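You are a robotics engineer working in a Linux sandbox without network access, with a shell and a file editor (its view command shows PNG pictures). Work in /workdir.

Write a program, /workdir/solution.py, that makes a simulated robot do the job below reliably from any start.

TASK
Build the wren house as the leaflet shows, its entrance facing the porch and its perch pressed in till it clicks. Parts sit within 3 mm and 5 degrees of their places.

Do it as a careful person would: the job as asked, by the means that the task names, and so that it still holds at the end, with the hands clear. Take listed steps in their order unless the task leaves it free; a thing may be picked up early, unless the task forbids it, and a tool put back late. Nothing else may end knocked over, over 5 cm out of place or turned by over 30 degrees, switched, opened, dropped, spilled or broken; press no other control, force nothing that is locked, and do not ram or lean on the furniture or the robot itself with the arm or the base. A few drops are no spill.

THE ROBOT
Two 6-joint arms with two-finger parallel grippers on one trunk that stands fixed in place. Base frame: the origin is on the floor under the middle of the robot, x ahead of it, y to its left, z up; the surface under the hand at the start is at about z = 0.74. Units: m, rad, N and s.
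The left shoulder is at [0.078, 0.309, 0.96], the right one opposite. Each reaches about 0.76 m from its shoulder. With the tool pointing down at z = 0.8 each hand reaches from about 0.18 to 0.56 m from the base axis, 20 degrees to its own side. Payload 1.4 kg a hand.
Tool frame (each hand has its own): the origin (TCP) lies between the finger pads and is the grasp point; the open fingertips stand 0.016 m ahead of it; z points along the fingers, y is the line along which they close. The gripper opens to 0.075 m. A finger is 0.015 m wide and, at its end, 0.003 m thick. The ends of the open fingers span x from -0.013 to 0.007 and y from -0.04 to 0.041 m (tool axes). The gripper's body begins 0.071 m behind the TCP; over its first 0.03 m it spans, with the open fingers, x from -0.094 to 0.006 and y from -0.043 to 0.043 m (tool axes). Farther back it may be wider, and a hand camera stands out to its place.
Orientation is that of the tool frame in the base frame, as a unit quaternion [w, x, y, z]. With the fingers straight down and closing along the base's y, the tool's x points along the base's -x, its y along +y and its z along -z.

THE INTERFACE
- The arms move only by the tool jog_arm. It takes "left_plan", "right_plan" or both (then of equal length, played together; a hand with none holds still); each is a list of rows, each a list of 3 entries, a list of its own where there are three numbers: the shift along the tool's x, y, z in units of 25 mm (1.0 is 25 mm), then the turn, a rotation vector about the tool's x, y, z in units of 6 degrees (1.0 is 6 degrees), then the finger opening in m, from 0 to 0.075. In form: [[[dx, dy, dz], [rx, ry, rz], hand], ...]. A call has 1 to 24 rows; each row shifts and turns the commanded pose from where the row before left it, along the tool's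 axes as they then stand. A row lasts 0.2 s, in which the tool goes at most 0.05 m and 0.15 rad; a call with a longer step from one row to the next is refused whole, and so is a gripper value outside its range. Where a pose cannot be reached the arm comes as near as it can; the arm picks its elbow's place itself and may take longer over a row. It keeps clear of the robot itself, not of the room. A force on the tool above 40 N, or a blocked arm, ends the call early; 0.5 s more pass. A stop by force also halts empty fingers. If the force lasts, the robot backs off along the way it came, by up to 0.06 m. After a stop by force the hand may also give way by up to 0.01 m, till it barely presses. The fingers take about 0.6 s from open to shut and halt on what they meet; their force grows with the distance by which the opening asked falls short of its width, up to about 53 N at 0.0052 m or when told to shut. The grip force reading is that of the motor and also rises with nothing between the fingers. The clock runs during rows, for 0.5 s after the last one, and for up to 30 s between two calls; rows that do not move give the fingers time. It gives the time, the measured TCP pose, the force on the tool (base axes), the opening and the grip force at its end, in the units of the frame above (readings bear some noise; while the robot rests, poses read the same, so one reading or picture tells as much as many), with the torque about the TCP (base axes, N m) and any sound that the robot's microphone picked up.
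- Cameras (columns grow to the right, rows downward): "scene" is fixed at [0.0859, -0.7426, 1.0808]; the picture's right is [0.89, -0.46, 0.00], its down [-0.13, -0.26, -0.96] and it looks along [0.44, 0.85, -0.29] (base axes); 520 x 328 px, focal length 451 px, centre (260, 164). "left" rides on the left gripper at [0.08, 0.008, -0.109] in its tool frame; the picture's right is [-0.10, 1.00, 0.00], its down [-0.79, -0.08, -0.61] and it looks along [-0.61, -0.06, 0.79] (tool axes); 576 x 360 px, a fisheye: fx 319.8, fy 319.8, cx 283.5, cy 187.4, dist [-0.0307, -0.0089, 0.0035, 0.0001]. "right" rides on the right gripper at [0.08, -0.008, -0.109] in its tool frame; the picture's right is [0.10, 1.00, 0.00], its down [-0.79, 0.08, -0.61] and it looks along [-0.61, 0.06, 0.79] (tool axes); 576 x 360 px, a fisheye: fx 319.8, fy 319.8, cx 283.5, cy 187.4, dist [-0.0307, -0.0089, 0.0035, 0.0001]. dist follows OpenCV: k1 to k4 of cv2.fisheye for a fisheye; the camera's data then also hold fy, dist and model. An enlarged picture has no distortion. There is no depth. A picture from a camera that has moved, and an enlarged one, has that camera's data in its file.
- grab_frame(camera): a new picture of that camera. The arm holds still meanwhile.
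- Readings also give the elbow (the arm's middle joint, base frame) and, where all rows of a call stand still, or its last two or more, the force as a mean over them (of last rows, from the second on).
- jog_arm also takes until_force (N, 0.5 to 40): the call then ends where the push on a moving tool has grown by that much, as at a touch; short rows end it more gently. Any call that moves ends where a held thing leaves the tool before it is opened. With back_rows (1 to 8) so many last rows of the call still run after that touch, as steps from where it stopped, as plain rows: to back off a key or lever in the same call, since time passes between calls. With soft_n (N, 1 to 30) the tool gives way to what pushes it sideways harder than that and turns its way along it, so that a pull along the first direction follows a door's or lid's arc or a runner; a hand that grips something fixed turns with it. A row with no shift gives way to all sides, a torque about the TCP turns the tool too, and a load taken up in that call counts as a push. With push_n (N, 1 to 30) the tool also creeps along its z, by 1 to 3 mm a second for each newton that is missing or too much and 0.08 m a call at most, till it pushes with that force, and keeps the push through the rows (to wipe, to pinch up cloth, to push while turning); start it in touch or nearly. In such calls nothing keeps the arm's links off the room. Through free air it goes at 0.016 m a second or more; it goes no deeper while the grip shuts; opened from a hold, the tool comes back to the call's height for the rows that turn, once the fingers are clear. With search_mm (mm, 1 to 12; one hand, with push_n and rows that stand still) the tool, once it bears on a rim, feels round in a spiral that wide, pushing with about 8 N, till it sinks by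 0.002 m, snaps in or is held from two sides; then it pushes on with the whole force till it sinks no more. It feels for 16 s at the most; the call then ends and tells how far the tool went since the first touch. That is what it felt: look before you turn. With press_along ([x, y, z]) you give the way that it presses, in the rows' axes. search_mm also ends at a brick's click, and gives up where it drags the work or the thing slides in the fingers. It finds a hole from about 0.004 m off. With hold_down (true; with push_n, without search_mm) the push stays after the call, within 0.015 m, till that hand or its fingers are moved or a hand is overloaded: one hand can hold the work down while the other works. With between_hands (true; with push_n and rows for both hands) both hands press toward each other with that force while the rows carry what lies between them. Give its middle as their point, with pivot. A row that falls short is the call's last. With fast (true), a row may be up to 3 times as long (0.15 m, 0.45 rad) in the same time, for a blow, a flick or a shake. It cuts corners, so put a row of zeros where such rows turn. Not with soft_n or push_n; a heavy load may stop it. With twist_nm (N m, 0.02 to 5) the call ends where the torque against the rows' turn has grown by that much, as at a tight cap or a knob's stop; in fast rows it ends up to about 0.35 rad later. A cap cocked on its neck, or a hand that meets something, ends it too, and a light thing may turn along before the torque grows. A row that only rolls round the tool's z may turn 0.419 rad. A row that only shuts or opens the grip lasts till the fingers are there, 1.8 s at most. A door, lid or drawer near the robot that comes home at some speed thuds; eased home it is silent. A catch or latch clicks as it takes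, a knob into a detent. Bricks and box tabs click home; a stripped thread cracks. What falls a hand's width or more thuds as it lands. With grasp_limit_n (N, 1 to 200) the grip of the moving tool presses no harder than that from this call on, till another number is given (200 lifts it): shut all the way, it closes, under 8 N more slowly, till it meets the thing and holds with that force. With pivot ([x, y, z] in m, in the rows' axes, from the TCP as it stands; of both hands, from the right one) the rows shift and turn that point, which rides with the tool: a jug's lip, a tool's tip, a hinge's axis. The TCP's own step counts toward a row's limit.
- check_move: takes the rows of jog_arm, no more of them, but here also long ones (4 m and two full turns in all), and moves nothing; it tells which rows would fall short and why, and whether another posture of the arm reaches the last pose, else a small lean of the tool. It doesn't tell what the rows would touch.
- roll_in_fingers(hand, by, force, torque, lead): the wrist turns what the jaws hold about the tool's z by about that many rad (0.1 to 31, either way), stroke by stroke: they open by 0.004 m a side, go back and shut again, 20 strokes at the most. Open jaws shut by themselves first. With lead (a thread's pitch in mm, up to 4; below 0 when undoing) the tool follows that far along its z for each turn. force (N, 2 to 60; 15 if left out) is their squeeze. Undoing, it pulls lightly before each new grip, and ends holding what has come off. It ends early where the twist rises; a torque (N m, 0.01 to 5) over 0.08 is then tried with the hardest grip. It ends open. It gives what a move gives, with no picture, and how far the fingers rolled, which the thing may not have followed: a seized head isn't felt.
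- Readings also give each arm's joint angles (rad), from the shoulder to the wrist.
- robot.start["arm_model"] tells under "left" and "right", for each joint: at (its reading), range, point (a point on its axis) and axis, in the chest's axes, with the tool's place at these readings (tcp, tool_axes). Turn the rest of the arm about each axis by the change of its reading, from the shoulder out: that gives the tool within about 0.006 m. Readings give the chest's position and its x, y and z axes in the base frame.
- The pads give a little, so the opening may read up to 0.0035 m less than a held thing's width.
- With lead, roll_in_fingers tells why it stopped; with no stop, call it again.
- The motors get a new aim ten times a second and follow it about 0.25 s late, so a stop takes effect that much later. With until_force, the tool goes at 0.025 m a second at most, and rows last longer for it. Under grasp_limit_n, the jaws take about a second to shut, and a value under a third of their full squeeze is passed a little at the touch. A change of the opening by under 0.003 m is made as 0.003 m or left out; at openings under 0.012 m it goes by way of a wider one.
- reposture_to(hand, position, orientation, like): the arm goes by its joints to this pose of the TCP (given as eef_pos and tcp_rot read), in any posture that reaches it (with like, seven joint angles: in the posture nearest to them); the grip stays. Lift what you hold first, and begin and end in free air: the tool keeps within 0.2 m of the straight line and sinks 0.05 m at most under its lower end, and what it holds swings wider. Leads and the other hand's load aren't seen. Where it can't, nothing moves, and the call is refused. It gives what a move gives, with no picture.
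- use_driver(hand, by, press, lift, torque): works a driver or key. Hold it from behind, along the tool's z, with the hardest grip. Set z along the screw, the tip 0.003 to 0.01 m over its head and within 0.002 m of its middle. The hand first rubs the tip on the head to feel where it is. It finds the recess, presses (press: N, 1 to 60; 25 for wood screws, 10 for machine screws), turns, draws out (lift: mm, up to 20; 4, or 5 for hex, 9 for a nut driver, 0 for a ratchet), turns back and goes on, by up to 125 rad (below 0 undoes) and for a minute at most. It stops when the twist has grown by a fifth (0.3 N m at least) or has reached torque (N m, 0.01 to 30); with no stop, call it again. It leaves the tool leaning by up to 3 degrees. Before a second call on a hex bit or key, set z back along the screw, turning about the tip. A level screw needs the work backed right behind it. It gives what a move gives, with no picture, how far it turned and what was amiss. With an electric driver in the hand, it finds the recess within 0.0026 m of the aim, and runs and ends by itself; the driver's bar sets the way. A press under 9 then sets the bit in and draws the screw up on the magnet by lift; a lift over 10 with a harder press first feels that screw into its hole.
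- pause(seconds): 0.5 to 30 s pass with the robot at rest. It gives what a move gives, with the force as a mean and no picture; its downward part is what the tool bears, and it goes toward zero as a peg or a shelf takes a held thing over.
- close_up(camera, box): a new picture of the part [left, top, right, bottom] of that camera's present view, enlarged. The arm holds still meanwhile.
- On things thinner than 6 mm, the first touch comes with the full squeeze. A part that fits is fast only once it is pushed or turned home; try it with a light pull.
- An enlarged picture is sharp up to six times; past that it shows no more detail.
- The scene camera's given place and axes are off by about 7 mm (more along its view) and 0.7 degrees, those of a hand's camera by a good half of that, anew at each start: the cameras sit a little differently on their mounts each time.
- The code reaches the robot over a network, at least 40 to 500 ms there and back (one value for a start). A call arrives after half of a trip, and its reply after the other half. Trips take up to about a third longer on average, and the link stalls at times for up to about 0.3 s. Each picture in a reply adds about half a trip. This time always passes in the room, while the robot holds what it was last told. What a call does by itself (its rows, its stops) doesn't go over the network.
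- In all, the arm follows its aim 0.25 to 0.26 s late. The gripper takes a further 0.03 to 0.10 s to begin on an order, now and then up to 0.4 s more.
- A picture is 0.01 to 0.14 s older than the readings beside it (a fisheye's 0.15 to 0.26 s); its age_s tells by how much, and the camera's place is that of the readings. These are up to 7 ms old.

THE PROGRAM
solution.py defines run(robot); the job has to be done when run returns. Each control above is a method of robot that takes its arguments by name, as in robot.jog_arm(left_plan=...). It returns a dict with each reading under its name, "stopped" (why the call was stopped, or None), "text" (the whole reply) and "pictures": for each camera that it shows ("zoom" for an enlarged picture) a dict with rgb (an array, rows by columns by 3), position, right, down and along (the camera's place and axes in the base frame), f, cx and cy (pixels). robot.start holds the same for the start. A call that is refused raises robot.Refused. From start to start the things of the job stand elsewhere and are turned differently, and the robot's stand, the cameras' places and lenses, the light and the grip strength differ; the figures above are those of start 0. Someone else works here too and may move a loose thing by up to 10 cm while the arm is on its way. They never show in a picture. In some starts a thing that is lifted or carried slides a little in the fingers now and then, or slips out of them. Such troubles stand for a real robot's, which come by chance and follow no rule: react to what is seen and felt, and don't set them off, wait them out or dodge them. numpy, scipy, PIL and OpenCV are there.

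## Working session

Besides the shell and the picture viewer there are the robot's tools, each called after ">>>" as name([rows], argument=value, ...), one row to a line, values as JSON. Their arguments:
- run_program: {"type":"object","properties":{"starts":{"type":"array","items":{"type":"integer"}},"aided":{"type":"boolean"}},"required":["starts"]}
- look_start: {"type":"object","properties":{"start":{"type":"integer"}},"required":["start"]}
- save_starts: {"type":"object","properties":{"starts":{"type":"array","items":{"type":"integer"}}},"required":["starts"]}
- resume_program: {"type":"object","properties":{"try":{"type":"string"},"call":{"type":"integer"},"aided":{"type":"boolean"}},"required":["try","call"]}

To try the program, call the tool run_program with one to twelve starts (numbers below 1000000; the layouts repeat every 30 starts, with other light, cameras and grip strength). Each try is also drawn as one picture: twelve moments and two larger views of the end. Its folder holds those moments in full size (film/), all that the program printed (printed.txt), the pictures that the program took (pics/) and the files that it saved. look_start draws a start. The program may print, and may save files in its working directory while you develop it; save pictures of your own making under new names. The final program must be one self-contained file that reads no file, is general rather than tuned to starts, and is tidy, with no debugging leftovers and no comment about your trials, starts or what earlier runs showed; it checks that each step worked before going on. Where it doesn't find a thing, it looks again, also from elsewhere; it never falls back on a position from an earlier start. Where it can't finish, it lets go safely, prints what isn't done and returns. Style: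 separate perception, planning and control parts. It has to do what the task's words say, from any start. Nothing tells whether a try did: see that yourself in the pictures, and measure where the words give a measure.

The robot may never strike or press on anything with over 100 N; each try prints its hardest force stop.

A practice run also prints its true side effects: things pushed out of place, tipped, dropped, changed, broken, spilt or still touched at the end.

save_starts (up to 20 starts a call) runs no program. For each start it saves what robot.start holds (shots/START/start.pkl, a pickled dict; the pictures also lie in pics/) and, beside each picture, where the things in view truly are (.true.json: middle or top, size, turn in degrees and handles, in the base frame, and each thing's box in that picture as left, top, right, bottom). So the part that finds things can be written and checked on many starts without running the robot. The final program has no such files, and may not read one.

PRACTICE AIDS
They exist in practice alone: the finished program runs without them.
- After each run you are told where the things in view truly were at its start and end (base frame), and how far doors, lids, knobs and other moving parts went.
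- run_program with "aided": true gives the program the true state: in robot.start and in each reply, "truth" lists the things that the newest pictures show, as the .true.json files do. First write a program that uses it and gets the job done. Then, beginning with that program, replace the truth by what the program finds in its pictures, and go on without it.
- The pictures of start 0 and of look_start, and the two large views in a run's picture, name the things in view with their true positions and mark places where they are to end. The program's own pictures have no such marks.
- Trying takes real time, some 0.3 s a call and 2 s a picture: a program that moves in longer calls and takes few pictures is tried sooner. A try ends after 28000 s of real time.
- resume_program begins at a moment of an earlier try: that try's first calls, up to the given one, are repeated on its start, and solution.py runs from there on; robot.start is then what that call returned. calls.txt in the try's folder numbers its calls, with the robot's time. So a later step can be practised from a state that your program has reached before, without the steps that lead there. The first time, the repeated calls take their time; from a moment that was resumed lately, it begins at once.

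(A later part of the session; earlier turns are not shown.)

```bash
cd /workdir/src; sed -n 1,330p f_plan.py
```

```text
from d_scene import *

# ======================================================================================================================
# Planning: sites, grips and routes
# ======================================================================================================================

HOVER = 16.0
DETOUR, FAILURE = 4.0, 3.0
LIFT = shift(z=22)
PARKING = {"left": shift(245, 410, 1005) @ DOWN, "right": shift(245, -410, 1005) @ DOWN}
NEAR_SITES = np.array([SAME, shift(7, 7) @ turn("z", 3), shift(-7, 7) @ turn("z", -3), shift(y=-9)])
HAND_MARKS = np.array([(0, 0, 16), (80, 0, -110), (-90, 45, -80), (-90, -45, -80)]) * MM


class Setback(Exception):
    """A step cannot be planned, or did not work out."""


@dataclass
class Grip:
    """A hand, its tool's pose in the frame of the thing that it takes, the width held and the opening before."""

    hand: str
    tool: np.ndarray
    width: float
    opening: float

    @classmethod
    def listed(cls, hand, grips, index, turned=SAME):
        return cls(hand, turned @ grips.tools[index], grips.widths[index], grips.openings[index])


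class Fitting:
    """A held part and its seat, given in the floor's frame. Lengths along its way count in mm from the first touch."""

    def __init__(self, scene, part, seat):
        self.scene, self.part, self.seat = scene, part, seat
        way, self.guided, leads = WAYS[part.shape]
        self.way, self.leads = np.array(way), np.array(leads) * MM

    def tool(self, out, aside=SAME):
        """The tool's pose with the part so far out, and so displaced in the floor's frame."""
        return (self.scene.where(self.scene.house) @ aside @ self.seat @ drawn_out(self.part.shape, self.guided + out)
                @ inv(self.part.local))

    def offsets(self, aside=SAME):
        """How far the leading points are from where they are to end."""
        return apply(inv(self.scene.where(self.scene.house) @ aside @ self.seat) @ self.scene.where(self.part), self.leads) - self.leads

    def miss(self, aside=SAME):
        return np.linalg.norm(np.cross(self.offsets(aside), self.way), axis=1).max()

    def depth(self):
        return self.guided + (self.offsets() @ self.way).min() / MM

    def entered(self):
        return 2 < self.depth() < self.guided + 6 and self.miss() < 0.008

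    def squared(self):
        """The tool's pose with the part turned about its leading points till it is square to its place."""
        lead, tool = self.leads.mean(0), self.tool(0)
        return pose(None, apply(self.scene.where(self.part), lead) - apply(tool @ self.part.local, lead)) @ tool

    def dithers(self):
        """Displacements across the way for one try after another."""
        u, v = (np.roll(self.way, k) @ self.seat[:3, :3].T for k in (1, 2))
        return [SAME, SAME] + [shift(*w) for w in (u + v, -u - v, u - v, v - u, 2.2 * u, -2.2 * u, 2.2 * v, -2.2 * v)]


def travel(A, B):
    """How far the hand's farthest point moves between tool poses."""
    return np.linalg.norm(apply(A, HAND_MARKS) - apply(B, HAND_MARKS), axis=-1).max(-1)


def cheapest(costs):
    """The indices of the finite costs, the cheapest first."""
    order = np.argsort(costs, axis=None)[:np.isfinite(costs).sum()]
    return zip(*np.unravel_index(order, costs.shape))


def shortest_way(nodes, weights, free):
    """The shortest chain from nodes[0] to nodes[1] whose links are all free, or None. Links are tested as needed."""
    lengths, passed = np.linalg.norm((nodes[:, None] - nodes) * weights, axis=2) + 0.04, set()
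    for _ in range(500):
        before, chain = dijkstra(lengths, indices=1, return_predecessors=True)[1], [0]
        if before[0] < 0:
            break
        while chain[-1] != 1:
            chain.append(before[chain[-1]])
        for link in zip(chain, chain[1:]):
            if link not in passed and not free(*nodes[list(link)]):
                lengths[link] = lengths[link[::-1]] = np.inf
                break
            passed.add(link)
        else:
            return nodes[chain]
    return None


def flat_poses(rows):
    """Level poses from rows of x, y and heading."""
    rows = np.atleast_2d(rows)
    T = np.tile(SAME, (len(rows), 1, 1))
    T[:, :3, :3], T[:, :2, 3] = spin(2, rows[:, 2]), rows[:, :2]
    return T


def place_poses(shape, places):
    """In the floor's frame, each way for a part to sit in these places, and its pose when it hovers before them."""
    seats = np.array([place @ like for place in places for like in LIKE_TURNS[shape]])
    return seats, ASIDE.get(shape, SAME) @ seats @ drawn_out(shape, WAYS[shape][1] + HOVER)


def let_go(widths):
    """The opening that lets go of a thing of that width."""
    return np.minimum(widths + 14 * MM, 0.075)


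class Hunt:
    """Spots on the bench, weighted by how likely it is that a missing thing is there."""

    def __init__(self, scene, thing):
        self.scene, self.thing = scene, thing
        grid = np.mgrid[0.2:0.68:0.03, -0.54:0.57:0.03].reshape(2, -1).T
        self.spots = np.array([(x, y, (scene.support((x, y, 0)) + 8) * MM) for x, y in grid])
        self.nearness = 1 / (1 + (cdist(grid, grid) / 0.05) ** 2) ** 2
        last = next((near.local[:2, 3] for near in (thing, scene.tray) if near.local is not None), grid.mean(0))
        self.weights = 1 / (1 + (np.linalg.norm(grid - last, axis=1) / 0.08) ** 2) ** 2

    def next_spot(self):
        best = np.argmax(self.nearness @ self.weights)
        self.weights *= 1 - 0.5 * self.nearness[best]
        return self.spots[best]

    def searched(self, view):
        """Takes weight off the spots that a view has shown, unless something of the thing's colour lies near them."""
        near = np.linalg.norm(self.spots - view.camera[:3, 3], axis=1) < 0.42
        strays = coloured_spots(view, self.thing.shape.main_colour, TRAY_TOP * MM, 0.01, view.covered(self.scene.lookalikes(self.thing)))
        bare = (cdist(self.spots[:, :2], strays) < 0.04).sum(1) < 15
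        self.weights[near & bare & view.shows(self.spots, self.scene.blinds(view.hand, self.thing))] *= 0.25


class Sliding:
    """Slides of the floor over the bench. A pose is given by a row: its x, its y and its heading."""

    MARGIN = 0.01

    def __init__(self, scene):
        self.now, self.bodies = scene.where(scene.house), scene.bodies(scene.house)
        self.start = np.r_[self.now[:2, 3], np.arctan2(self.now[1, 0], self.now[0, 0])]

    @staticmethod
    def poses(rows):
        return flat_poses(rows) @ shift(z=BENCH) @ RESTS[FLOOR][0]

    @staticmethod
    def steps(a, b):
        return np.linspace(a, b, 2 + int(np.linalg.norm((b - a) * [1, 1, 0.12]) / 0.008))

    def room(self, rows):
        return clearance(apply(self.poses(rows), FLOOR.skin), 0, self.bodies)

    def free(self, a, b):
        rows = self.steps(a, b)
        need = self.room(self.start) - 0.001 + 0.1 * np.linalg.norm((rows - self.start) * [1, 1, 0.1], axis=1)
        return (self.room(rows) >= np.minimum(need, self.MARGIN)).all()

    def path(self, site, random):
        """Poses from the present one to a site, which keep the margin to all else once they have gained it."""
        end = np.r_[site[:2, 3], self.start[2] + rotvec(inv(self.now) @ site)[2]]
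        rows = self.start + random.random((300, 1)) * (end - self.start) + random.normal(size=(300, 3)) * [0.03, 0.04, 0.3]
        way = shortest_way(np.vstack([self.start, end, rows[self.room(rows) > self.MARGIN + 0.002][:60]]), [1, 1, 0.1], self.free)
        if way is None:
            raise Setback("there is no free way for the floor")
        return self.poses(np.vstack([self.start] + [self.steps(a, b)[1:] for a, b in zip(way, way[1:])]))


class Planner:
    """Plans from what the scene holds. Costs grow near the joints' ends and near the shunned tool poses, at which
    work has failed; they are infinite for what cannot be done."""

    ROUTE_ROOM = 0.016

    def __init__(self, scene):
        self.scene, self.random = scene, np.random.default_rng(0)
        self.shunned = {hand: [] for hand in HANDS}

    # ---- reach and room

    def strain(self, hand, *stages):
        margin = np.min([self.scene.margin(hand, tools) for tools in stages], axis=0)
        return np.where(margin > 3, 4 / np.maximum(margin, 3), np.inf)

    def spheres(self, hand, tools, gaps):
        links, radii = self.scene.arms[hand].spheres(self.scene.posture(hand, tools)[0])
        return np.concatenate([links[:, 2:], hand_centres(tools, gaps)], axis=1), np.r_[radii[2:], HAND_RADII]

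    def room(self, hand, tools, gaps, bodies, load=None, other=None, furniture=FURNITURE):
        """The least distance of an arm and its load from the bodies, the furniture and the other arm's spheres."""
        bodies = bodies + furniture
        centres, radii = self.spheres(hand, tools, gaps)
        least = clearance(centres, radii, bodies)
        if load is not None:
            carried = tools @ load.local
            skin = apply(carried, load.shape.skin)
            small = np.vstack([apply(T, shape.skin) for shape, T in bodies if shape not in (TRAY, LEAFLET)])
            least = np.min([least, clearance(skin, 0, bodies), clearance(apply(inv(carried), small), 0, [(load.shape, SAME)])], axis=0)
            centres, radii = np.concatenate([centres, skin], axis=1), np.r_[radii, np.zeros(skin.shape[1])]
        if other is not None:
            points, sizes = other
            near = ((centres.min(1) < points.max(0) + 0.12) & (centres.max(1) > points.min(0) - 0.12)).all(1)
            for row in np.flatnonzero(near):
                least[row] = min(least[row], (cdist(centres[row], points) - radii[:, None] - sizes).min())
        return least

    def other_arm(self, hand, tool=None, gap=None):
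        """The spheres of the arm that is not this hand's, as it stands or with its tool at that pose."""
        other = OTHER[hand]
        centres, radii = self.spheres(other, (self.scene.tool(other) if tool is None else tool)[None], gap or self.scene.gap[other])
        return centres[0], radii

    def rate(self, hand, tools, hovers, gaps, bodies, other=None):
        """The costs of working at these tool poses, coming from those, with the fingers so far open."""
        costs = self.strain(hand, tools, hovers)
        rows = np.isfinite(costs)
        gaps = np.broadcast_to(gaps, costs.shape)[rows]
        room = np.minimum(*(self.room(hand, T[rows], gaps, bodies, None, other, BARE_FURNITURE)
                            for T in (shift(z=1.5) @ tools, hovers)))
        spare = clearance(hand_centres(tools[rows], gaps), HAND_RADII, FURNITURE[:1], 0.006)
        costs[rows] += np.where(room > 0, 1 - np.minimum(room / 0.006, 1), np.inf) + (1 - spare / 0.006) ** 2
        for tool in self.shunned[hand]:
            costs += FAILURE * np.maximum(1 - travel(tools, tool) / 0.06, 0)
        return costs

    # ---- ways for an arm

    def route(self, hand, goal):
        """Joint readings between which an arm can go straight, from where it is to a pose of its tool."""
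        scene, load = self.scene, self.scene.load(hand)
        if scene.margin(hand, goal) < 1:
            raise Setback("the pose is out of reach")
        bodies, other = scene.bodies(load), self.other_arm(hand)
        ends = np.array([scene.q[hand], scene.angles(hand, goal)])
        end_tools = scene.tool(hand, ends)
        end_room = self.room(hand, end_tools, scene.gap[hand], bodies, load, other)

        def clear(q):
            tools = scene.tool(hand, q)
            need = (end_room - 0.0015 + 0.12 * travel(tools[:, None], end_tools)).min(1)
            return self.room(hand, tools, scene.gap[hand], bodies, load, other) >= np.minimum(need, self.ROUTE_ROOM)

        def free(a, b):
            way = travel(*(scene.tool(hand, np.linspace(a, b, 9))[k] for k in (slice(8), slice(1, 9)))).sum()
            q = np.linspace(a, b, 3 + int(way / 0.01))
            return clear(q[::4]).all() and clear(q).all()

        if free(*ends):
            return ends
        line = scene.tool(hand, np.linspace(*ends, 5))
        for spread in (0.04, 0.08, 0.14):
            scatter = self.random.normal(size=(400, 6)) * spread * [1, 1, 1, 3, 3, 5] + [0, 0, spread, 0, 0, 0]
            tools = [shift(z=z) @ T for z in (30, 60, 100, 150) for T in line]
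            tools += [pose(rot(x[3:]) @ T[:3, :3], T[:3, 3] + x[:3]) for x, T in zip(scatter, self.random.choice(line, 400))]
            q = scene.angles(hand, np.array(tools)[scene.margin(hand, np.array(tools)) > 3])
            way = shortest_way(np.vstack([ends, q[clear(q)][:70]]), [0.4, 0.35, 0.3, 0.2, 0.2, 0.1], free)
            if way is not None:
                return way
        raise Setback("there is no free route")

    def way_out(self, hand, tool, gap, ways=None, load=None, other=None):
        """The end of the best short straight way from a tool pose in a tight spot into the open, and the room there."""
        bodies, lengths = self.scene.bodies(load), np.arange(0, 81, 4) * MM
        if ways is None:
            level = unit(np.cross(tool[:3, 1], (0, 1e-6, 1)))
            up = np.cross(level, tool[:3, 1])
            ways = [up, -tool[:3, 2], unit(up - tool[:3, 2]), unit(up + 2 * level), unit(up - 2 * level), (0, 0, 1)]
        options = []
        for k, way in enumerate(ways):
            tools = np.array([pose(None, np.multiply(way, length)) @ tool for length in lengths])
            room = self.room(hand, tools, gap, bodies, load, other, BARE_FURNITURE)
            good = (self.scene.margin(hand, tools) > 2) & ((room > min(room[0] - 0.001, 0)) | (load is not None))
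            tightest = np.minimum.accumulate(room)
            if load is None:
                room = np.minimum(room, self.room(hand, tools, 0.0, bodies, furniture=BARE_FURNITURE))
            count = 1 + np.logical_and.accumulate(good[1:]).sum()
            options += zip((room + tightest - 0.03 * lengths - 0.0007 * k)[:count], tools, room)
        return max(options, key=lambda option: option[0])[1:]

    def way_off(self, thing):
        """The direction in which to take a thing away: out of a socket that it is in, else up."""
        T = self.scene.where(thing)
        for socket in self.scene.sockets(thing):
            if np.linalg.norm((T - socket)[:3, 3]) < 0.025 and T[:3, :3] @ WAYS[thing.shape][0] @ socket[:3, :3] @ WAYS[thing.shape][0] > 0.9:
                return -socket[:3, :3] @ WAYS[thing.shape][0]
        return np.array([0, 0, 1.0])

    def viewpoints(self, hand, point):
        """Tool poses at which a hand's camera has a point before it, from different sides, the handiest first."""
        scene, load = self.scene, self.scene.load(hand)
        aims = np.array([pose(None, -apply(scene.mounts[hand], distance * unit((aside, -0.28, 1))))
                         for distance in (0.28, 0.35, 0.43) for aside in (-0.35, 0, 0.35)])
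        tools = np.concatenate([pose(None, point) @ turn("z", heading) @ DOWN @ turn("y", tilt) @ aims
                                for heading in range(0, 360, 20) for tilt in (-30, -15, 0, 15)])
        eyes = (tools @ scene.mounts[hand])[:, :3, 3] - point
        costs = self.strain(hand, tools) + travel(tools, scene.tool(hand)) + 3 * np.linalg.norm(eyes, axis=1)
        rows, (centres, radii) = np.isfinite(costs), self.other_arm(hand)
        room = self.room(hand, tools[rows], scene.gap[hand], scene.bodies(load), load, (centres, radii + 0.02))
        costs[rows] += np.where(room > self.ROUTE_ROOM + 0.002, 0, np.inf)
        chosen, sides = [], unit(eyes)
        for k, in cheapest(costs):
            if (sides[chosen] @ sides[k] < np.cos(np.radians(14))).all():
                chosen.append(k)
        return tools[chosen]

    def witnesses(self, hand, part):
        """Poses from which a free hand's camera tells how a part stands to the house, the most telling first."""
        scene, (way, _, leads) = self.scene, WAYS[part.shape]
        leads, across = np.array(leads) * MM, np.eye(3) - np.outer(way, way)
        known = np.linalg.inv(doubt(2, 1.5)) + 0.3 * scene.promise(OTHER[hand], scene.tool(OTHER[hand]), part)

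        def scatter(tool):
            covariance = np.linalg.inv(known + scene.promise(hand, tool, part))
            slopes = [across @ carry_over(pose(None, lead))[:3] for lead in leads]
            return np.sqrt(max(np.trace(J @ covariance @ J.T) for J in slopes))

        tools = self.viewpoints(hand, apply(scene.where(part), leads.mean(0)))[:30]
        return tools[np.argsort([scatter(tool) * (1 + 0.01 * k) for k, tool in enumerate(tools)])]

    # ---- taking and placing
```

```bash
cd /workdir/src; sed -n 331,610p f_plan.py
```

```text
    def picking(self, hand, shape, T, bodies):
        """For each like turn and grip, the cost of taking a part that lies at T."""
        grips = GRIPS[shape]
        tools = T @ LIKE_TURNS[shape][:, None] @ grips.tools
        return self.rate(hand, tools, LIFT @ tools, grips.openings, bodies) + grips.costs

    def placing(self, hand, part, places, tools, widths):
        """For each seat in these places and each of these grips, the cost of putting a part in."""
        house, (seats, hovers) = self.scene.where(self.scene.house), place_poses(part.shape, places)
        bodies = self.scene.bodies(part)
        costs = self.rate(hand, house @ seats[:, None] @ tools, house @ hovers[:, None] @ tools, let_go(widths), bodies)
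        return costs + (self.backing_costs(hand, house, bodies).min() if part.shape is PERCH else 0)

    def place_costs(self, part, place):
        """For each hand and grip, the cost of putting a part into a place."""
        grips = GRIPS[part.shape]
        return np.array([self.placing(hand, part, [place], grips.tools, grips.widths).min(0) for hand in HANDS])

    def seat(self, part, place):
        """The best seat in a place for a part as it is held, in the floor's frame, or None."""
        costs = self.placing(part.on, part, [place], inv(part.local)[None], self.scene.gap[part.on])
        return place_poses(part.shape, [place])[0][np.argmin(costs)] if costs.min() < 3 * FAILURE else None

    def errand(self, shape):
        """The loose part of that shape to take next (one that has fallen first), its place, and a grip: one that can
        put it in, if there is one, else one from which it can be taken anew, else None."""
        scene, places = self.scene, self.scene.free_places(shape)
        loose = [part for part in scene.parts if part.shape is shape and part.on is not scene.house and not part.missing]
        takes = [np.array([self.picking(hand, shape, scene.where(part), scene.bodies(part)) for hand in HANDS]) for part in loose]
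        puts = [self.place_costs(loose[0], place) for place in places]
        table = np.array([[min((take + put[:, None]).min(), take.min() + put.min() + DETOUR, 99) for put in puts] for take in takes])
        order = min(permutations(range(len(places)), len(loose)), key=lambda order: table[range(len(loose)), order].sum())
        k = np.argmin(table[range(len(loose)), order] - 50 * np.array([part.fallen for part in loose]))
        part, place, take, put = loose[k], places[order[k]], takes[k], puts[order[k]]
        handed = np.minimum(put[::-1].min(1), DETOUR)[:, None, None]
        for costs, change in ((take + put[:, None], None), (take, self.stopover), (take + handed, self.meeting)):
            for arm, turned, index in list(cheapest(costs))[:25]:
                grip = Grip.listed(HANDS[arm], GRIPS[shape], index, LIKE_TURNS[shape][turned])
                if (self.way_out(grip.hand, scene.where(part) @ grip.tool, grip.opening)[1] > 0.005
                        and (change is None or change(part, put, grip) is not None)):
                    return part, place, grip
        return part, place, None

    def inset(self, points):
        """How far points lie inside of the part of the bench that is known to be there: that among the things on it."""
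        things = [thing for thing in (self.scene.rack, self.scene.tray, self.scene.leaflet) if thing.local is not None]
        edges = ConvexHull(np.vstack([apply(thing.local, np.vstack(thing.shape.corners)) for thing in things])[:, :2]).equations
        return -(points @ edges[:, :2].T + edges[:, 2]).max(-1)

    def open_spots(self, shape, rest, margin, bodies, step, degrees):
        """Poses in which a shape would lie, as rest does, on the bench or the tray with a margin all round."""
        scene = self.scene
        spots = flat_poses(np.mgrid[0.2:0.6:step, -0.45:0.48:step, 0:6.28:np.radians(degrees)].reshape(3, -1).T) @ rest
        spots[:, 2, 3] += [(BENCH if shape is FLOOR else scene.support(p)) * MM for p, in apply(spots, [shape.middle])]
        skin = apply(spots, shape.skin[::2])
        inside = self.inset(skin[..., :2]).min(1) > (-0.03 if shape is FLOOR else margin)
        spots, skin = spots[inside], skin[inside]
        if shape is not FLOOR:
            rim = clearance(skin, 0, [body for body in bodies if body[0] is BORDER], margin) >= margin / 2
            spots, skin, bodies = spots[rim], skin[rim], [body for body in bodies if body[0] not in (TRAY, BORDER)]
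        return spots[clearance(skin, 0, bodies, margin) >= margin]

    def stopover(self, part, put, held):
        """Where a part that is held with this grip is best laid down to be taken anew, given its place_costs; or None."""
        shape, grips, bodies = part.shape, GRIPS[part.shape], self.scene.bodies(part)
        rest, likes, put = RESTS[shape][0], LIKE_TURNS[shape], dict(zip(HANDS, put))

        def depths(tools, gaps):
            """For each like turn and each grip, how far the hand would reach below the surface."""
            centres = hand_centres((rest @ likes[:, None] @ tools).reshape(-1, 4, 4), np.tile(gaps, len(likes)))
            return (HAND_RADII - centres[..., 2]).max(1).reshape(len(likes), -1)

        def strains(arm, tools, fit):
            tools, costs = spots[:, None] @ (likes[:, None] @ tools)[fit], np.full((len(spots),) + fit.shape, np.inf)
            costs[:, fit] = self.strain(arm, tools, LIFT @ tools)
            return costs

        depth, fit = depths(held.tool[None], [let_go(held.width)]), depths(grips.tools, grips.openings) < 0.001
        if depth.min() > 0.005:
            return None
        spots = self.open_spots(shape, turn("z", self.random.uniform(0, 30)) @ rest, 0.025, bodies, 0.035, 30)
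        onward = np.min([(3 * strains(arm, grips.tools, fit) + grips.costs + put[arm]).min((1, 2)) for arm in HANDS], axis=0)
        onward += 2 * np.linalg.norm(spots[:, :3, 3] - self.scene.where(part)[:3, 3], axis=1)
        costs = strains(held.hand, held.tool[None], depth < 0.005) + 200 * np.maximum(depth, 0) + onward[:, None, None]
        for k, turned, _ in list(cheapest(costs))[:60]:
            T = pose(None, (0, 0, max(depth[turned, 0], 0))) @ spots[k] @ likes[turned]
            tool = (T @ held.tool)[None]
            if (np.isfinite(self.rate(held.hand, tool, LIFT @ tool, let_go(held.width), bodies)).all()
                    and any(np.isfinite(self.picking(arm, shape, spots[k], bodies) + put[arm]).any() for arm in HANDS)):
                return T
        return None

    def meeting(self, part, put, held):
        """A pose in mid-air for a part that is held with this grip, and the other hand's grip on it there: one that
        can put it in, given its place_costs, or else any. None if there is none."""
        shape, grips, bodies, taker = part.shape, GRIPS[part.shape], self.scene.bodies(part), OTHER[held.hand]
        giver, options = hand_centres(held.tool[None], let_go(held.width))[0], []
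        costs = np.tile(np.minimum(put[HANDS.index(taker)], 3 * DETOUR) + grips.costs, (len(LIKE_TURNS[shape]), 1))
        for turned, index in cheapest(costs):
            grip = Grip.listed(taker, grips, index, LIKE_TURNS[shape][turned])
            distances = cdist(hand_centres(grip.tool[None], grip.opening)[0], giver) - HAND_RADII[:, None] - HAND_RADII
            if distances.min() > 0.012 and len(options) < 24:
                options.append((grip, costs[turned, index]))
        if not options:
            return None
        x = self.random.uniform((0.27, -0.16, 0.92, -np.pi, -1.6, -1.6), (0.45, 0.16, 1.06, np.pi, 1.6, 1.6), (4000, 6))
        poses = np.tile(SAME, (len(x), 1, 1))
        poses[:, :3, :3] = spin(1, x[:, 5]) @ spin(0, x[:, 4]) @ spin(2, x[:, 3]) @ (DOWN @ inv(held.tool))[:3, :3]
        poses[:, :3, 3] = x[:, :3] - poses[:, :3, :3] @ shape.middle

        def strain(grip):
            return self.strain(grip.hand, poses @ grip.tool, poses @ grip.tool @ shift(z=-60))

        costs = np.array([3 * strain(grip) + cost for grip, cost in options]) + 3 * strain(held)
        for k, row in list(cheapest(costs))[:80]:
            T, grip = poses[row], options[k][0]
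            rooms = [self.room(a.hand, T @ a.tool @ np.array([SAME, shift(z=-60)]), a.opening, bodies,
                               other=self.other_arm(a.hand, T @ b.tool, b.opening)) for a, b in ((held, grip), (grip, held))]
            if np.min(rooms) > 0.01 and clearance(apply(T[None], shape.skin), 0, bodies + FURNITURE) >= 0.02:
                return T, grip
        return None

    def refuge(self, part):
        """An open spot on which a held part can be set down as it is, or else hanging from the hand; or None."""
        scene, bodies = self.scene, self.scene.bodies(part)
        for T, margin in product((scene.where(part), DOWN @ part.local), (0.025, 0.008)):
            spots = self.open_spots(part.shape, set_on_level(part.shape, pose(T[:3, :3])), margin, bodies, 0.035, 30)
            tools = spots @ inv(part.local)
            for k, in cheapest(self.rate(part.on, tools, LIFT @ tools, let_go(scene.gap[part.on]), bodies)):
                return spots[k]
        return None

    def backing_costs(self, hand, house, bodies, other=None):
        tools, hovers = (house @ shift(y=back) @ BACKINGS for back in (5, 25))
        return self.rate(OTHER[hand], tools, hovers, 0.0, bodies, other) + 1 + BACKINGS[:, 1, 2]

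    def backing(self, hand, tool):
        """In the floor's frame, the best pose for the other hand to back the house while this one is at tool."""
        costs = self.backing_costs(hand, self.scene.where(self.scene.house), self.scene.bodies(), self.other_arm(OTHER[hand], tool))
        if not np.isfinite(costs).any():
            raise Setback("the other hand cannot back the house")
        return BACKINGS[np.argmin(costs)]

    # ---- the house's site

    def steps_left(self):
        """For each shape with loose parts, and each of its free places: the tool poses, in the floor's frame, that put
        a part in and hover before that; the openings after; for each hand and part the costs of getting those grips."""
        scene, steps = self.scene, {}
        for shape in PLACES:
            grips, later = GRIPS[shape], LEAFLET_ORDER[LEAFLET_ORDER.index(shape):]
            loose = [part for part in scene.parts if part.shape is shape and part.on is not scene.house]
            gone = [part for part in scene.parts if part.shape not in later]
            takes = np.array([[np.zeros(len(grips.costs)) if part.missing else
                               self.picking(hand, shape, scene.where(part), scene.bodies(part, scene.house, *gone)).min(0)
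                               for part in loose] for hand in HANDS])
            for place in scene.free_places(shape):
                tools, hovers = ((T[:, None] @ grips.tools).reshape(-1, 4, 4) for T in place_poses(shape, [place]))
                index = np.arange(len(tools)) % len(grips.tools)
                built = [body for body in finished_house(*later[later.count(shape):]) if body[1] is not place]
                keep = clearance(hand_centres(tools, let_go(grips.widths[index])), HAND_RADII, built) > 0.001
                keep &= ((hand_centres(tools, 0.0)[..., 2] - HAND_RADII).min(1) > -0.018) & (grips.costs[index] < grips.RESCUE)
                getting = np.minimum(takes, DETOUR * (3 if shape in BOARDS else 1) + grips.costs)
                steps.setdefault(shape, []).append((tools[keep], hovers[keep], let_go(grips.widths[index[keep]]), getting[..., index[keep]]))
        return steps

    def site_costs(self, sites, steps, thorough):
        """For each pose of the floor, the cost of these steps; unless thorough, with no regard to what is in the way."""
        scene, total = self.scene, np.zeros(len(sites))
        bodies = scene.bodies(scene.house, *scene.parts)
        for shape, places in steps.items():
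            table = []
            for tools, hovers, gaps, getting in places:
                tools, hovers, row = sites[:, None] @ tools, sites[:, None] @ hovers, []
                for hand, gets in zip(HANDS, getting):
                    put = self.rate(hand, tools, hovers, gaps, bodies) if thorough else self.strain(hand, tools, hovers)
                    if shape is PERCH and thorough:
                        put += self.backing_costs(hand, sites[:, None], bodies).min(1, keepdims=True)
                    row.append((put + gets[:, None]).min(2))
                table.append(np.min(row, axis=0))
            total += np.min([sum(costs[k] for costs, k in zip(table, order)) for order in permutations(range(len(table)))], axis=0)
        return total

    def sites(self):
        """Poses for the floor from which the house can be built, even if it ends a little off them, the best first.
        None stands for staying put."""
        scene, steps = self.scene, self.steps_left()
        now, bodies = scene.where(scene.house), scene.bodies(scene.house)
        sites = self.open_spots(FLOOR, RESTS[FLOOR][0], 0.018, bodies, 0.025, 15)
        sites = np.concatenate([now[None], sites[clearance(apply(sites, [(0, 0, 0.1)]), 0.12, FURNITURE[:1]) > 0]])
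        moves = np.array([0] + [0.6 + apart(now, site)[0] / 400 + apart(now, site)[1] / 300 for site in sites[1:]])
        bounds, costs = self.site_costs(sites, steps, False) + moves, np.full(len(sites), np.inf)
        order = [k for k, in cheapest(bounds)]
        for first in range(0, len(order), 20):
            rows = order[first:first + 20]
            if bounds[rows[0]] > np.sort(costs)[min(2, len(costs) - 1)]:
                break
            near = self.site_costs((sites[rows] @ NEAR_SITES[:, None]).reshape(-1, 4, 4), steps, True).reshape(-1, len(rows))
            costs[rows] = np.minimum(near, near[0] + 6).mean(0) + moves[rows]
        return [sites[k] if k else None for k, in cheapest(costs)]

    def can_build(self):
        """Whether the steps that are left can be done with the house where it is."""
        return np.isfinite(self.site_costs(self.scene.where(self.scene.house)[None], self.steps_left(), True)[0])

    # ---- sliding things

    def slide(self, site):
        """A grip on the floor, and the poses through which it slides the floor toward a site: all the way, if one can."""
        sliding, grips, options = Sliding(self.scene), GRIPS[FLOOR], []
        path = sliding.path(site, self.random)
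        tools, standing = path[:, None] @ grips.tools, [body for body in self.scene.bodies() if body[0] is not FLOOR]
        for hand in HANDS:
            costs = self.rate(hand, tools, LIFT @ tools, grips.openings, sliding.bodies)
            costs[0] = self.picking(hand, FLOOR, sliding.now, standing)[0]
            costs = np.maximum.accumulate(costs)
            for index in np.flatnonzero(np.isfinite(costs[1])):
                count = np.isfinite(costs[:, index]).sum()
                options.append((-count, costs[0, index] + costs[count - 1, index], hand, index))
        if not options:
            raise Setback("no hand can slide the floor")
        count, _, hand, index = min(options)
        return Grip.listed(hand, grips, index), path[1:-count]

    def landings(self, part, way):
        """Lengths by which a part can be pushed in a level direction, each with the pose in which it would then lie."""
        scene, shape, now, bodies = self.scene, part.shape, self.scene.where(part), self.scene.bodies(part)
        up = max((now[:3, :3] @ rest[2, :3] for rest in RESTS[shape]), key=lambda up: up[2])
        level = set_on_level(shape, pose(rot(np.cross(up, (0, 0, 1))) @ now[:3, :3], now[:3, 3]))
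        middle = apply(now, shape.middle)
        for length in (0.025, 0.05, 0.075, 0.1):
            push, spot = pose(None, length * way), middle + length * way
            lying = shift(z=scene.support(spot)) @ push @ level
            room = clearance(apply(shift(z=3) @ np.array([lying, push @ now]), shape.skin), 0, bodies)
            if (room.max() < -0.003 or scene.support(spot) > scene.support(middle)
                    or self.inset(spot[:2]) < min(0.03, self.inset(middle[:2]))):
                return
            if room[0] > 0:
                yield length, lying

    def pushers(self, part, heading):
        """Tool poses with both fingertips just behind a part as seen along a heading, and the opening between them."""
        scene, now = self.scene, self.scene.where(part)
        frame = pose(None, apply(now, part.shape.middle) * [1, 1, 0]) @ turn("z", heading)
        skin = apply(inv(frame) @ now, part.shape.points) / MM
        gap = min(np.ptp(skin[:, 1]) / 2, 36)
        skin = skin[np.abs(skin[:, 1]) < gap / 2 + 6]
        rear = skin[:, 0].min()
        tip = scene.support(apply(frame, ((rear - 12) * MM, 0, 0))) + 3.5
        tilts = (-30, -10, 10, 30) if skin[skin[:, 0] < rear + 8, 2].max() > tip + 3 else ()
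        return [frame @ row[0] for row in pinches(rear - 12, 0, tip, (0, 180), tilts, gap, gap)], gap * MM

    def nudge(self, part):
        """For a part that cannot be taken, a grip beside it and the shift that pushes it to where many grips can."""
        scene, bodies, options = self.scene, self.scene.bodies(part), []
        for heading in np.arange(0, 360, 20) + self.random.uniform(0, 20):
            way, (tools, gap) = turn("z", heading)[:3, 0], self.pushers(part, heading)
            if not tools:
                continue
            tools = np.array(tools)
            costs = np.array([self.rate(hand, tools, LIFT @ tools, gap, scene.bodies()) for hand in HANDS])
            for length, lying in self.landings(part, way):
                push = pose(None, (length + 0.012) * way)
                costs = np.maximum(costs, [self.rate(hand, push @ tools, LIFT @ push @ tools, gap, bodies) for hand in HANDS])
                if np.isinf(costs).all():
                    break
                choice = sum(np.exp(Grips.RESCUE - self.picking(hand, part.shape, lying, bodies)).clip(0, 1).sum() for hand in HANDS)
                arm, index = next(cheapest(costs))
                grip = Grip(HANDS[arm], inv(scene.where(part)) @ tools[index], gap, gap)
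                options.append((costs.min() + 15 * length - np.log(choice + 1e-3), grip, push))
        if not options:
            raise Setback(f"the {part.shape.name} can be neither taken nor pushed")
        return min(options, key=lambda option: option[0])[1:]
```

```bash
cd /workdir/src; cat h_job.py
```

```text
from g_control import *

# ======================================================================================================================
# The job
# ======================================================================================================================


def overview(x, y, z, heading):
    return shift(x, y, z) @ turn("z", heading) @ DOWN


OVERVIEWS = {"right": [overview(330, -40, 955, 42), overview(415, -220, 960, 10), overview(235, -240, 980, 0)],
             "left": [overview(345, 130, 980, -28), overview(395, 340, 980, 0), overview(250, 340, 995, 0)]}
SPIRAL = np.array([np.interp(k, (0, 36, 48), (0, 7.5 * MM, 0)) * rot((0, 0.65 * k, 0))[:, 0] for k in range(49)])


class Builder:
    """Builds the house step by step, and looks after each step whether it worked."""

    STEPS_PER_PART = 24

    def __init__(self, robot):
        self.control = Control(robot)
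        self.scene = self.control.scene
        self.planner = Planner(self.scene)
        self.surveys, self.sited = 0, False
        self.place = self.grip = self.setback = None

    # ---- moving

    def go(self, hand, tool):
        for _ in range(2):
            self.control.follow(hand, self.planner.route(hand, tool))
            if travel(self.scene.tool(hand), tool) < 0.03:
                return
        raise Setback(f"the {hand} arm falls short of its goal")

    def go_to_any(self, hand, tools):
        """Takes a hand to the first of these poses that it gets to; tells whether there was one."""
        for tool in tools:
            try:
                route = self.planner.route(hand, tool)
            except Setback:
                continue
            self.control.follow(hand, route)
            return True
        return False

    def park(self, hand):
        if travel(self.scene.tool(hand), PARKING[hand]) > 0.08:
            self.go(hand, PARKING[hand])

    def withdraw(self, hand, ways=None):
        """Takes a hand, and what it holds, straight out of a tight spot."""
        scene, planner, load = self.scene, self.planner, self.scene.load(hand)
        ways = ways if load is None else [planner.way_off(load)]
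        tool = planner.way_out(hand, scene.tool(hand), scene.gap[hand], ways, load, planner.other_arm(hand))[0]
        if travel(tool, scene.tool(hand)) > 0.001:
            self.control.move(hand, tool)

    @contextmanager
    def working_at(self, hand, tool):
        """A setback in this block makes the planner shun the tool pose."""
        try:
            yield
        except Setback:
            self.planner.shunned[hand].append(tool)
            raise

    # ---- looking

    def views(self, hand, *things):
        """A whole picture of a hand's camera, or an enlarged one where that holds all of the things."""
        points = np.vstack([apply(self.scene.where(thing), thing.shape.skin) for thing in things])
        return [self.control.look(hand, self.control.box_round(hand, points))]

    def require(self, thing, seen):
        if not seen:
            if not thing.held:
                self.scene.lose(thing)
            raise Setback(f"the {thing.shape.name} is not seen where it should be")

    def see(self, hand, thing, twins=False):
        """Measures a thing that should be in view. One that is held is known well enough if it is not."""
        root = self.scene.root(thing)
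        self.require(root, self.scene.sight(self.views(hand, root, thing), thing, twins) or root.held)

    def see_at_house(self, part, hands):
        """Measures the house and a part at it with the cameras of these hands. Gives those of the two that were seen."""
        scene, seen = self.scene, set()
        if part.held:
            scene.loosen_load(part.on, 0.5)
        for hand in hands:
            views = self.views(hand, scene.house, part)
            if scene.sight(views, scene.house):
                seen.add(scene.house)
            if part.shape is PERCH:
                views = self.views(hand, part)
                scene.loosen_house(0.5)
                scene.sight(views, scene.house)
            if scene.sight(views, part):
                seen.add(part)
        return seen

    def watch(self, hand, part):
        """Takes a free hand to one pose after another till its camera sees a part at the house. Gives what it saw."""
        self.control.fingers(hand, OPEN)
        tools, seen = self.planner.witnesses(hand, part), set()
        for first in (0, 3, 6):
            if part not in seen and self.go_to_any(hand, tools[first:first + 3]):
                seen |= self.see_at_house(part, [hand])
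        return seen

    def survey(self):
        """Looks over the bench with both hands, each time from somewhat other poses, and finds the things."""
        views, aside = [], shift(*np.minimum(self.surveys, 1) * self.planner.random.uniform(-25, 25, 3))
        self.surveys += 1
        for hand, tools in OVERVIEWS.items():
            self.park(OTHER[hand])
            self.control.fingers(hand, OPEN)
            measured = self.surveys > 1
            for tool in tools:
                if self.go_to_any(hand, [aside @ tool, tool]):
                    views.append(self.control.look(hand))
                    measured = measured or self.scene.find_fingers(self.control.look(hand, FINGER_BOX))
        self.scene.take_stock(views)

    def spot(self, hand, hunt):
        """Searches a new picture for a missing thing, and tells whether an enlarged one bears a find out."""
        scene, thing, view = self.scene, hunt.thing, self.control.look(hand)
        for other in (scene.house, scene.rack, scene.tray):
            scene.sight([view], other)
        last = thing.local
        if scene.search([view], thing, scene.sockets(thing)):
            if scene.sight(self.views(hand, thing), thing, True):
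                return True
            thing.local, thing.missing = last, True
        hunt.searched(view)
        return False

    def find(self, thing):
        """Searches for a thing, again and again where it is likeliest to be."""
        scene, hunt = self.scene, Hunt(self.scene, thing)
        free = [hand for hand in HANDS if scene.load(hand) is None]
        for count in range(14):
            spot, thing.fallen = hunt.next_spot(), thing.fallen or (count > 2 and thing in scene.parts)
            hands = sorted(free, key=lambda hand: np.linalg.norm(scene.tool(hand)[:3, 3] - spot))
            if count == 0 and self.spot(hands[0], hunt):
                return
            for hand in hands:
                self.park(OTHER[hand])
                tools = self.planner.viewpoints(hand, spot)[:4]
                if self.go_to_any(hand, np.roll(tools, -count, axis=0)):
                    self.control.fingers(hand, OPEN)
                    if self.spot(hand, hunt):
                        return
                    break
        raise Setback(f"the {thing.shape.name} is not to be found")

    # ---- taking and letting go

    def reach(self, thing, grip):
        """Brings the open fingers to a grip on a thing. Gives the pose that they came from, or None if the thing
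        turned out to lie elsewhere."""
        scene, control, hand = self.scene, self.control, grip.hand

        def miss():
            return np.abs(apply(scene.tool(hand), FINGERTIPS) - apply(scene.where(thing) @ grip.tool, FINGERTIPS)).max()

        if not thing.held:
            self.park(OTHER[hand])
        planned = scene.where(thing) @ grip.tool
        hover = self.planner.way_out(hand, planned, grip.opening, other=self.planner.other_arm(hand))[0]
        control.fingers(hand, min(scene.gap[hand], grip.opening))
        self.go(hand, hover)
        control.fingers(hand, grip.opening)
        self.see(hand, thing, twins=True)
        tool = scene.where(thing) @ grip.tool
        if travel(planned, tool) > 0.025 or np.linalg.norm((tool - planned)[:3, 3]) > 0.012:
            return None
        hover = tool @ inv(planned) @ hover
        control.move(hand, hover, pose(tool[:3, :3], tool[:3, 3] + 0.005 * unit((hover - tool)[:3, 3])), step=0.01)
        self.see(hand, thing)
        if travel(scene.where(thing) @ grip.tool, tool) > 0.015:
            raise Setback(f"the {thing.shape.name} has been moved")
        control.settle(hand, scene.where(thing) @ grip.tool, miss, 0.001)
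        return hover

    def take(self, thing, grip):
        """Shuts the fingers on a thing."""
        scene, control, hand = self.scene, self.control, grip.hand
        with self.working_at(hand, scene.where(thing) @ grip.tool):
            hover = self.reach(thing, grip)
            if hover is None:
                return
            control.fingers(hand, SHUT)
            if not -0.0035 < scene.gap[hand] - grip.width < 0.002:
                control.fingers(hand, grip.opening)
                control.move(hand, hover)
                if not thing.held:
                    scene.lose(thing)
                raise Setback(f"the fingers missed the {thing.shape.name}")
        scene.grasp(thing, hand, grip.tool)
        self.grip = grip

    def nudge(self, part):
        """Pushes a part that cannot be taken to where it can; it is looked for anew in any case."""
        scene = self.scene
        try:
            grip, push = self.planner.nudge(part)
            with self.working_at(grip.hand, scene.where(part) @ grip.tool):
                if self.reach(part, grip) is not None:
                    scene.put(part, None, push @ scene.where(part), doubt(20, 15))
                    part.fallen = True
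                    self.control.move(grip.hand, scene.where(part) @ grip.tool, step=0.006, until_force=25)
                    self.withdraw(grip.hand)
        finally:
            scene.lose(part)

    def release(self, thing, opening=None):
        scene, hand = self.scene, thing.on
        scene.put(thing, None, scene.where(thing), doubt(2, 2))
        self.control.fingers(hand, opening or let_go(scene.gap[hand]))

    def lay_down(self, part, T, grip):
        """Lays a part down at T, or as nearly so as it can be with the tool at the pose grip in its frame."""
        scene, hand = self.scene, part.on
        lowest = [apply(resting, part.shape.skin)[:, 2].min() for resting in (T, T @ grip @ part.local)]
        tool = pose(None, (0, 0, max(lowest[0] - lowest[1], 0))) @ T @ grip
        self.park(OTHER[hand])
        with self.working_at(hand, tool):
            self.go(hand, LIFT @ tool)
            views = [self.control.look(hand)]
            for thing in (scene.tray, scene.house):
                scene.sight(views, thing)
            self.control.move(hand, shift(z=6) @ tool)
            self.control.move(hand, shift(z=-1) @ tool, step=0.002)
        self.release(part)
        resting = scene.resting_pose(part, T)
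        scene.put(part, None, T if resting is None else resting, doubt(3, 3))
        self.withdraw(hand)
        self.see(hand, part)

    def hand_over(self, part, T, grip):
        """Holds a part at T for the other hand to take with that grip."""
        giver = part.on
        self.park(grip.hand)
        self.go(giver, T @ inv(part.local))
        self.take(part, grip)
        if part.on == grip.hand:
            self.control.fingers(giver, let_go(self.scene.gap[giver]))
            self.scene.loosen_load(grip.hand, 3)
            self.withdraw(giver)
            self.park(giver)

    def regrip(self, part):
        """Lays a part down or hands it over, so that it can be taken with a grip that leads to its place."""
        scene, planner, hand = self.scene, self.planner, part.on
        scene.loosen_load(hand, 1.2)
        scene.sight(self.views(hand, part), part)
        put, held = planner.place_costs(part, self.place), replace(self.grip, tool=inv(part.local))
        for grip in [held.tool, self.grip.tool] + [inv(slip @ part.local) for slip in SLIPS[:4]]:
            T = planner.stopover(part, put, replace(held, tool=grip))
            if T is not None:
                return self.lay_down(part, T, grip)
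        meeting = planner.meeting(part, put, held)
        if meeting is None:
            return self.set_aside(part)
        self.hand_over(part, *meeting)

    def set_aside(self, part):
        """Sets a held part down as it is, on an open spot."""
        T = self.planner.refuge(part)
        if T is None:
            raise Setback(f"the {part.shape.name} can be laid down nowhere")
        part.fallen = True
        self.lay_down(part, T, inv(part.local))

    # ---- the steps

    def lay_floor(self):
        """Slides the floor toward where the hands can build on it best; tells whether there was a way to do so."""
        scene, house = self.scene, self.scene.house
        for site in takewhile(lambda site: site is not None, self.planner.sites()[:12]):
            try:
                grip, path = self.planner.slide(site)
            except Setback:
                continue
            self.take(house, grip)
            if house.held:
                self.control.move(grip.hand, *(shift(z=0.5) @ path @ inv(house.local))[::-3][::-1], step=0.02)
                self.release(house, grip.opening)
                self.withdraw(grip.hand, [(0, 0, 1)])
                self.see(grip.hand, house)
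                self.sited = max(apart(scene.where(house), site)) < 10
            return True
        self.sited = True
        return False

    def fetch(self, shape):
        """Takes a part of that shape, once the floor is in a fit place and the part can be taken."""
        if not (self.sited and self.planner.can_build()) and self.lay_floor():
            return
        part, self.place, grip = self.planner.errand(shape)
        if grip is None:
            return self.nudge(part)
        self.take(part, grip)
        self.withdraw(grip.hand)

    def deliver(self, part):
        """Puts a held part into its place, or changes its grip if that does not allow it."""
        scene, control, hand, shape = self.scene, self.control, part.on, part.shape
        seat = self.planner.seat(part, self.place)
        if seat is None:
            return self.regrip(part)
        fitting, aside = Fitting(scene, part, seat), ASIDE.get(shape, SAME)
        self.park(OTHER[hand])
        with self.working_at(hand, fitting.tool(-fitting.guided)):
            self.go(hand, fitting.tool(HOVER, aside))
            scene.loosen_load(hand, 1.5, 0.2)
            seen = self.see_at_house(part, [hand])
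            if travel(scene.tool(hand), fitting.tool(HOVER, aside)) > 0.03:
                return
            watched = self.watch(OTHER[hand], part)
            hands = [OTHER[hand], hand] if part in watched else [hand]
            seen |= watched | self.see_at_house(part, [hand])
            for thing in (scene.house, part):
                self.require(thing, thing in seen)
            if travel(scene.tool(hand), fitting.tool(HOVER, aside)) > 0.03:
                return
            control.move(hand, fitting.tool(10, aside), fitting.tool(5, twist(twist_of(aside) / 4)))
            (self.press if shape is PERCH else self.insert)(fitting, hands)
        self.release(part)
        if shape is not PERCH:
            self.withdraw(hand)
            self.check(part, seat, hands)
        scene.attach(part, seat)

    def aim(self, fitting, hands, dither):
        """Brings a part's leading points just before their holes."""
        hand = fitting.part.on
        self.see_at_house(fitting.part, hands)
        if travel(self.scene.tool(hand), fitting.tool(5)) > 0.025:
            raise Setback(f"the {fitting.part.shape.name} has slid in the fingers")
        self.control.settle(hand, fitting.tool(2, dither), lambda: fitting.miss(dither), 0.0007)

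    def insert(self, fitting, hands):
        """Lowers a part from just before its place into it."""
        shape, hand = fitting.part.shape, fitting.part.on
        for dither in fitting.dithers():
            self.aim(fitting, hands, dither)
            self.control.move(hand, fitting.tool(-fitting.guided - 2, dither), step=0.003, until_force=10)
            self.scene.loosen_house(3 if shape is PANEL else 1)
            if fitting.depth() > fitting.guided - 2.5:
                return
            self.control.move(hand, fitting.tool(5))
            self.scene.loosen_load(hand, 1.2, 0.2)
        raise Setback(f"the {shape.name} does not go in")

    def press(self, fitting, hands):
        """Backs the house with the free hand, finds the hole with the perch's tip, and presses it in till it clicks."""
        scene, control, perch = self.scene, self.control, fitting.part
        hand, backer = perch.on, OTHER[perch.on]
        self.see_at_house(perch, hands)
        backing = self.planner.backing(hand, fitting.tool(-fitting.guided))
        control.fingers(backer, SHUT)
        self.go(backer, scene.where(scene.house) @ shift(y=25) @ backing)
        scene.sight([control.look(backer)], scene.house)
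        control.clicked = False
        for dither in fitting.dithers():
            control.move(backer, scene.where(scene.house) @ shift(y=3) @ backing)
            control.move(backer, scene.where(scene.house) @ backing, step=0.002)
            scene.loosen_house(1)
            if not fitting.entered():
                self.aim(fitting, [hand], dither)
                control.move(hand, fitting.tool(-1, dither), step=0.002)
                self.push(perch, (1.5, 4, 7), SPIRAL)
            if fitting.entered():
                control.move(hand, fitting.squared())
                self.push(perch, (6, 13, 16, 20, 23))
            if control.clicked:
                return
            if not fitting.entered():
                control.move(hand, fitting.tool(6), step=0.003)
                scene.loosen_house(2)
        raise Setback("the perch does not click")

    def push(self, perch, forces, stirring=None):
        """Squeezes the house between the perch and the other hand with one force after another till it clicks, under
        the first of them stirring the perch through these offsets in the floor's frame; then eases off and looks."""
        scene, hand, axes = self.scene, perch.on, self.scene.where(self.scene.house)[:3, :3]
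        squeeze = Squeeze(self.control, {hand: (perch.local[:3, 3], axes[:, 1]), OTHER[hand]: (FINGERTIPS.mean(0), -axes[:, 1])})
        for newtons in forces:
            if self.control.clicked or max(map(squeeze.ground, HANDS)) > 0.02:
                break
            squeeze.to(newtons)
            if stirring is not None and newtons == forces[0]:
                squeeze.stir(hand, stirring @ axes.T)
        squeeze.to(0)
        scene.loosen_house(4)
        scene.loosen_load(hand, 0.7)
        scene.sight([self.control.look(OTHER[hand])], scene.house)
        self.see_at_house(perch, [hand])

    def check(self, part, seat, hands):
        """Looks whether a part that was let go sits in its place."""
        scene = self.scene
        scene.put(part, None, scene.where(scene.house) @ seat, doubt(2, 2))
        part.fallen = True
        self.require(part, part in self.see_at_house(part, hands) or any(part in self.watch(hand, part) for hand in HANDS))
        mm, degrees = min((apart(scene.where(scene.house) @ seat @ like, scene.where(part)) for like in LIKE_TURNS[part.shape]), key=sum)
        if mm > 2.7 or degrees > 4:
            raise Setback(f"the {part.shape.name} sits {mm:.1f} mm and {degrees:.1f} degrees off its place")

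    # ---- the whole

    def left_to_do(self):
        left = list(LEAFLET_ORDER)
        for part in self.scene.parts:
            if part.on is self.scene.house:
                left.remove(part.shape)
        return left

    def step(self):
        scene, shape = self.scene, self.left_to_do()[0]
        bases = [scene.house, scene.tray] + [scene.rack] * (shape in BOARDS)
        missing = [thing for thing in bases + [part for part in scene.parts if part.shape is shape] if thing.missing]
        held = [part for part in scene.parts if part.held]
        if any(thing.local is None for thing in (scene.house, scene.rack, scene.tray)):
            self.survey()
        elif missing:
            self.find(missing[0])
        elif held:
            self.deliver(held[0])
        else:
            self.fetch(shape)

    def attempt(self, action, *arguments):
        """Does something; tells whether that went without a setback."""
        try:
            action(*arguments)
        except Setback as setback:
            self.setback = setback
            return False
        return True

    def free_hands(self):
        """Takes both hands out of tight spots. A perch that is in its hole would drag the house along, so it is let go."""
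        scene, perch = self.scene, self.scene.parts[-1]
        if scene.house.held:
            self.release(scene.house, self.grip.opening)
        if perch.held and Fitting(scene, perch, PLACES[PERCH][0]).entered():
            self.release(perch)
        for hand in HANDS:
            self.attempt(self.withdraw, hand)

    def add_part(self):
        """Takes steps till one more part is in its place; tells whether that came about."""
        count = len(self.left_to_do())
        for _ in range(self.STEPS_PER_PART):
            if not self.attempt(self.step):
                self.free_hands()
            if len(self.left_to_do()) < count:
                return True
        return False

    def finish(self):
        """Lays down what is still held and takes the hands away."""
        for part in self.scene.parts:
            if part.held:
                self.attempt(self.set_aside, part)
        self.free_hands()
        for hand in HANDS + HANDS:
            self.attempt(self.park, hand)

    def build(self):
        done = all(self.add_part() for _ in LEAFLET_ORDER)
        if not done:
            print(f"Not in place: {', '.join(shape.name for shape in self.left_to_do())}. Last setback: {self.setback}.")
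        self.finish()


def run(robot):
    Builder(robot).build()
```

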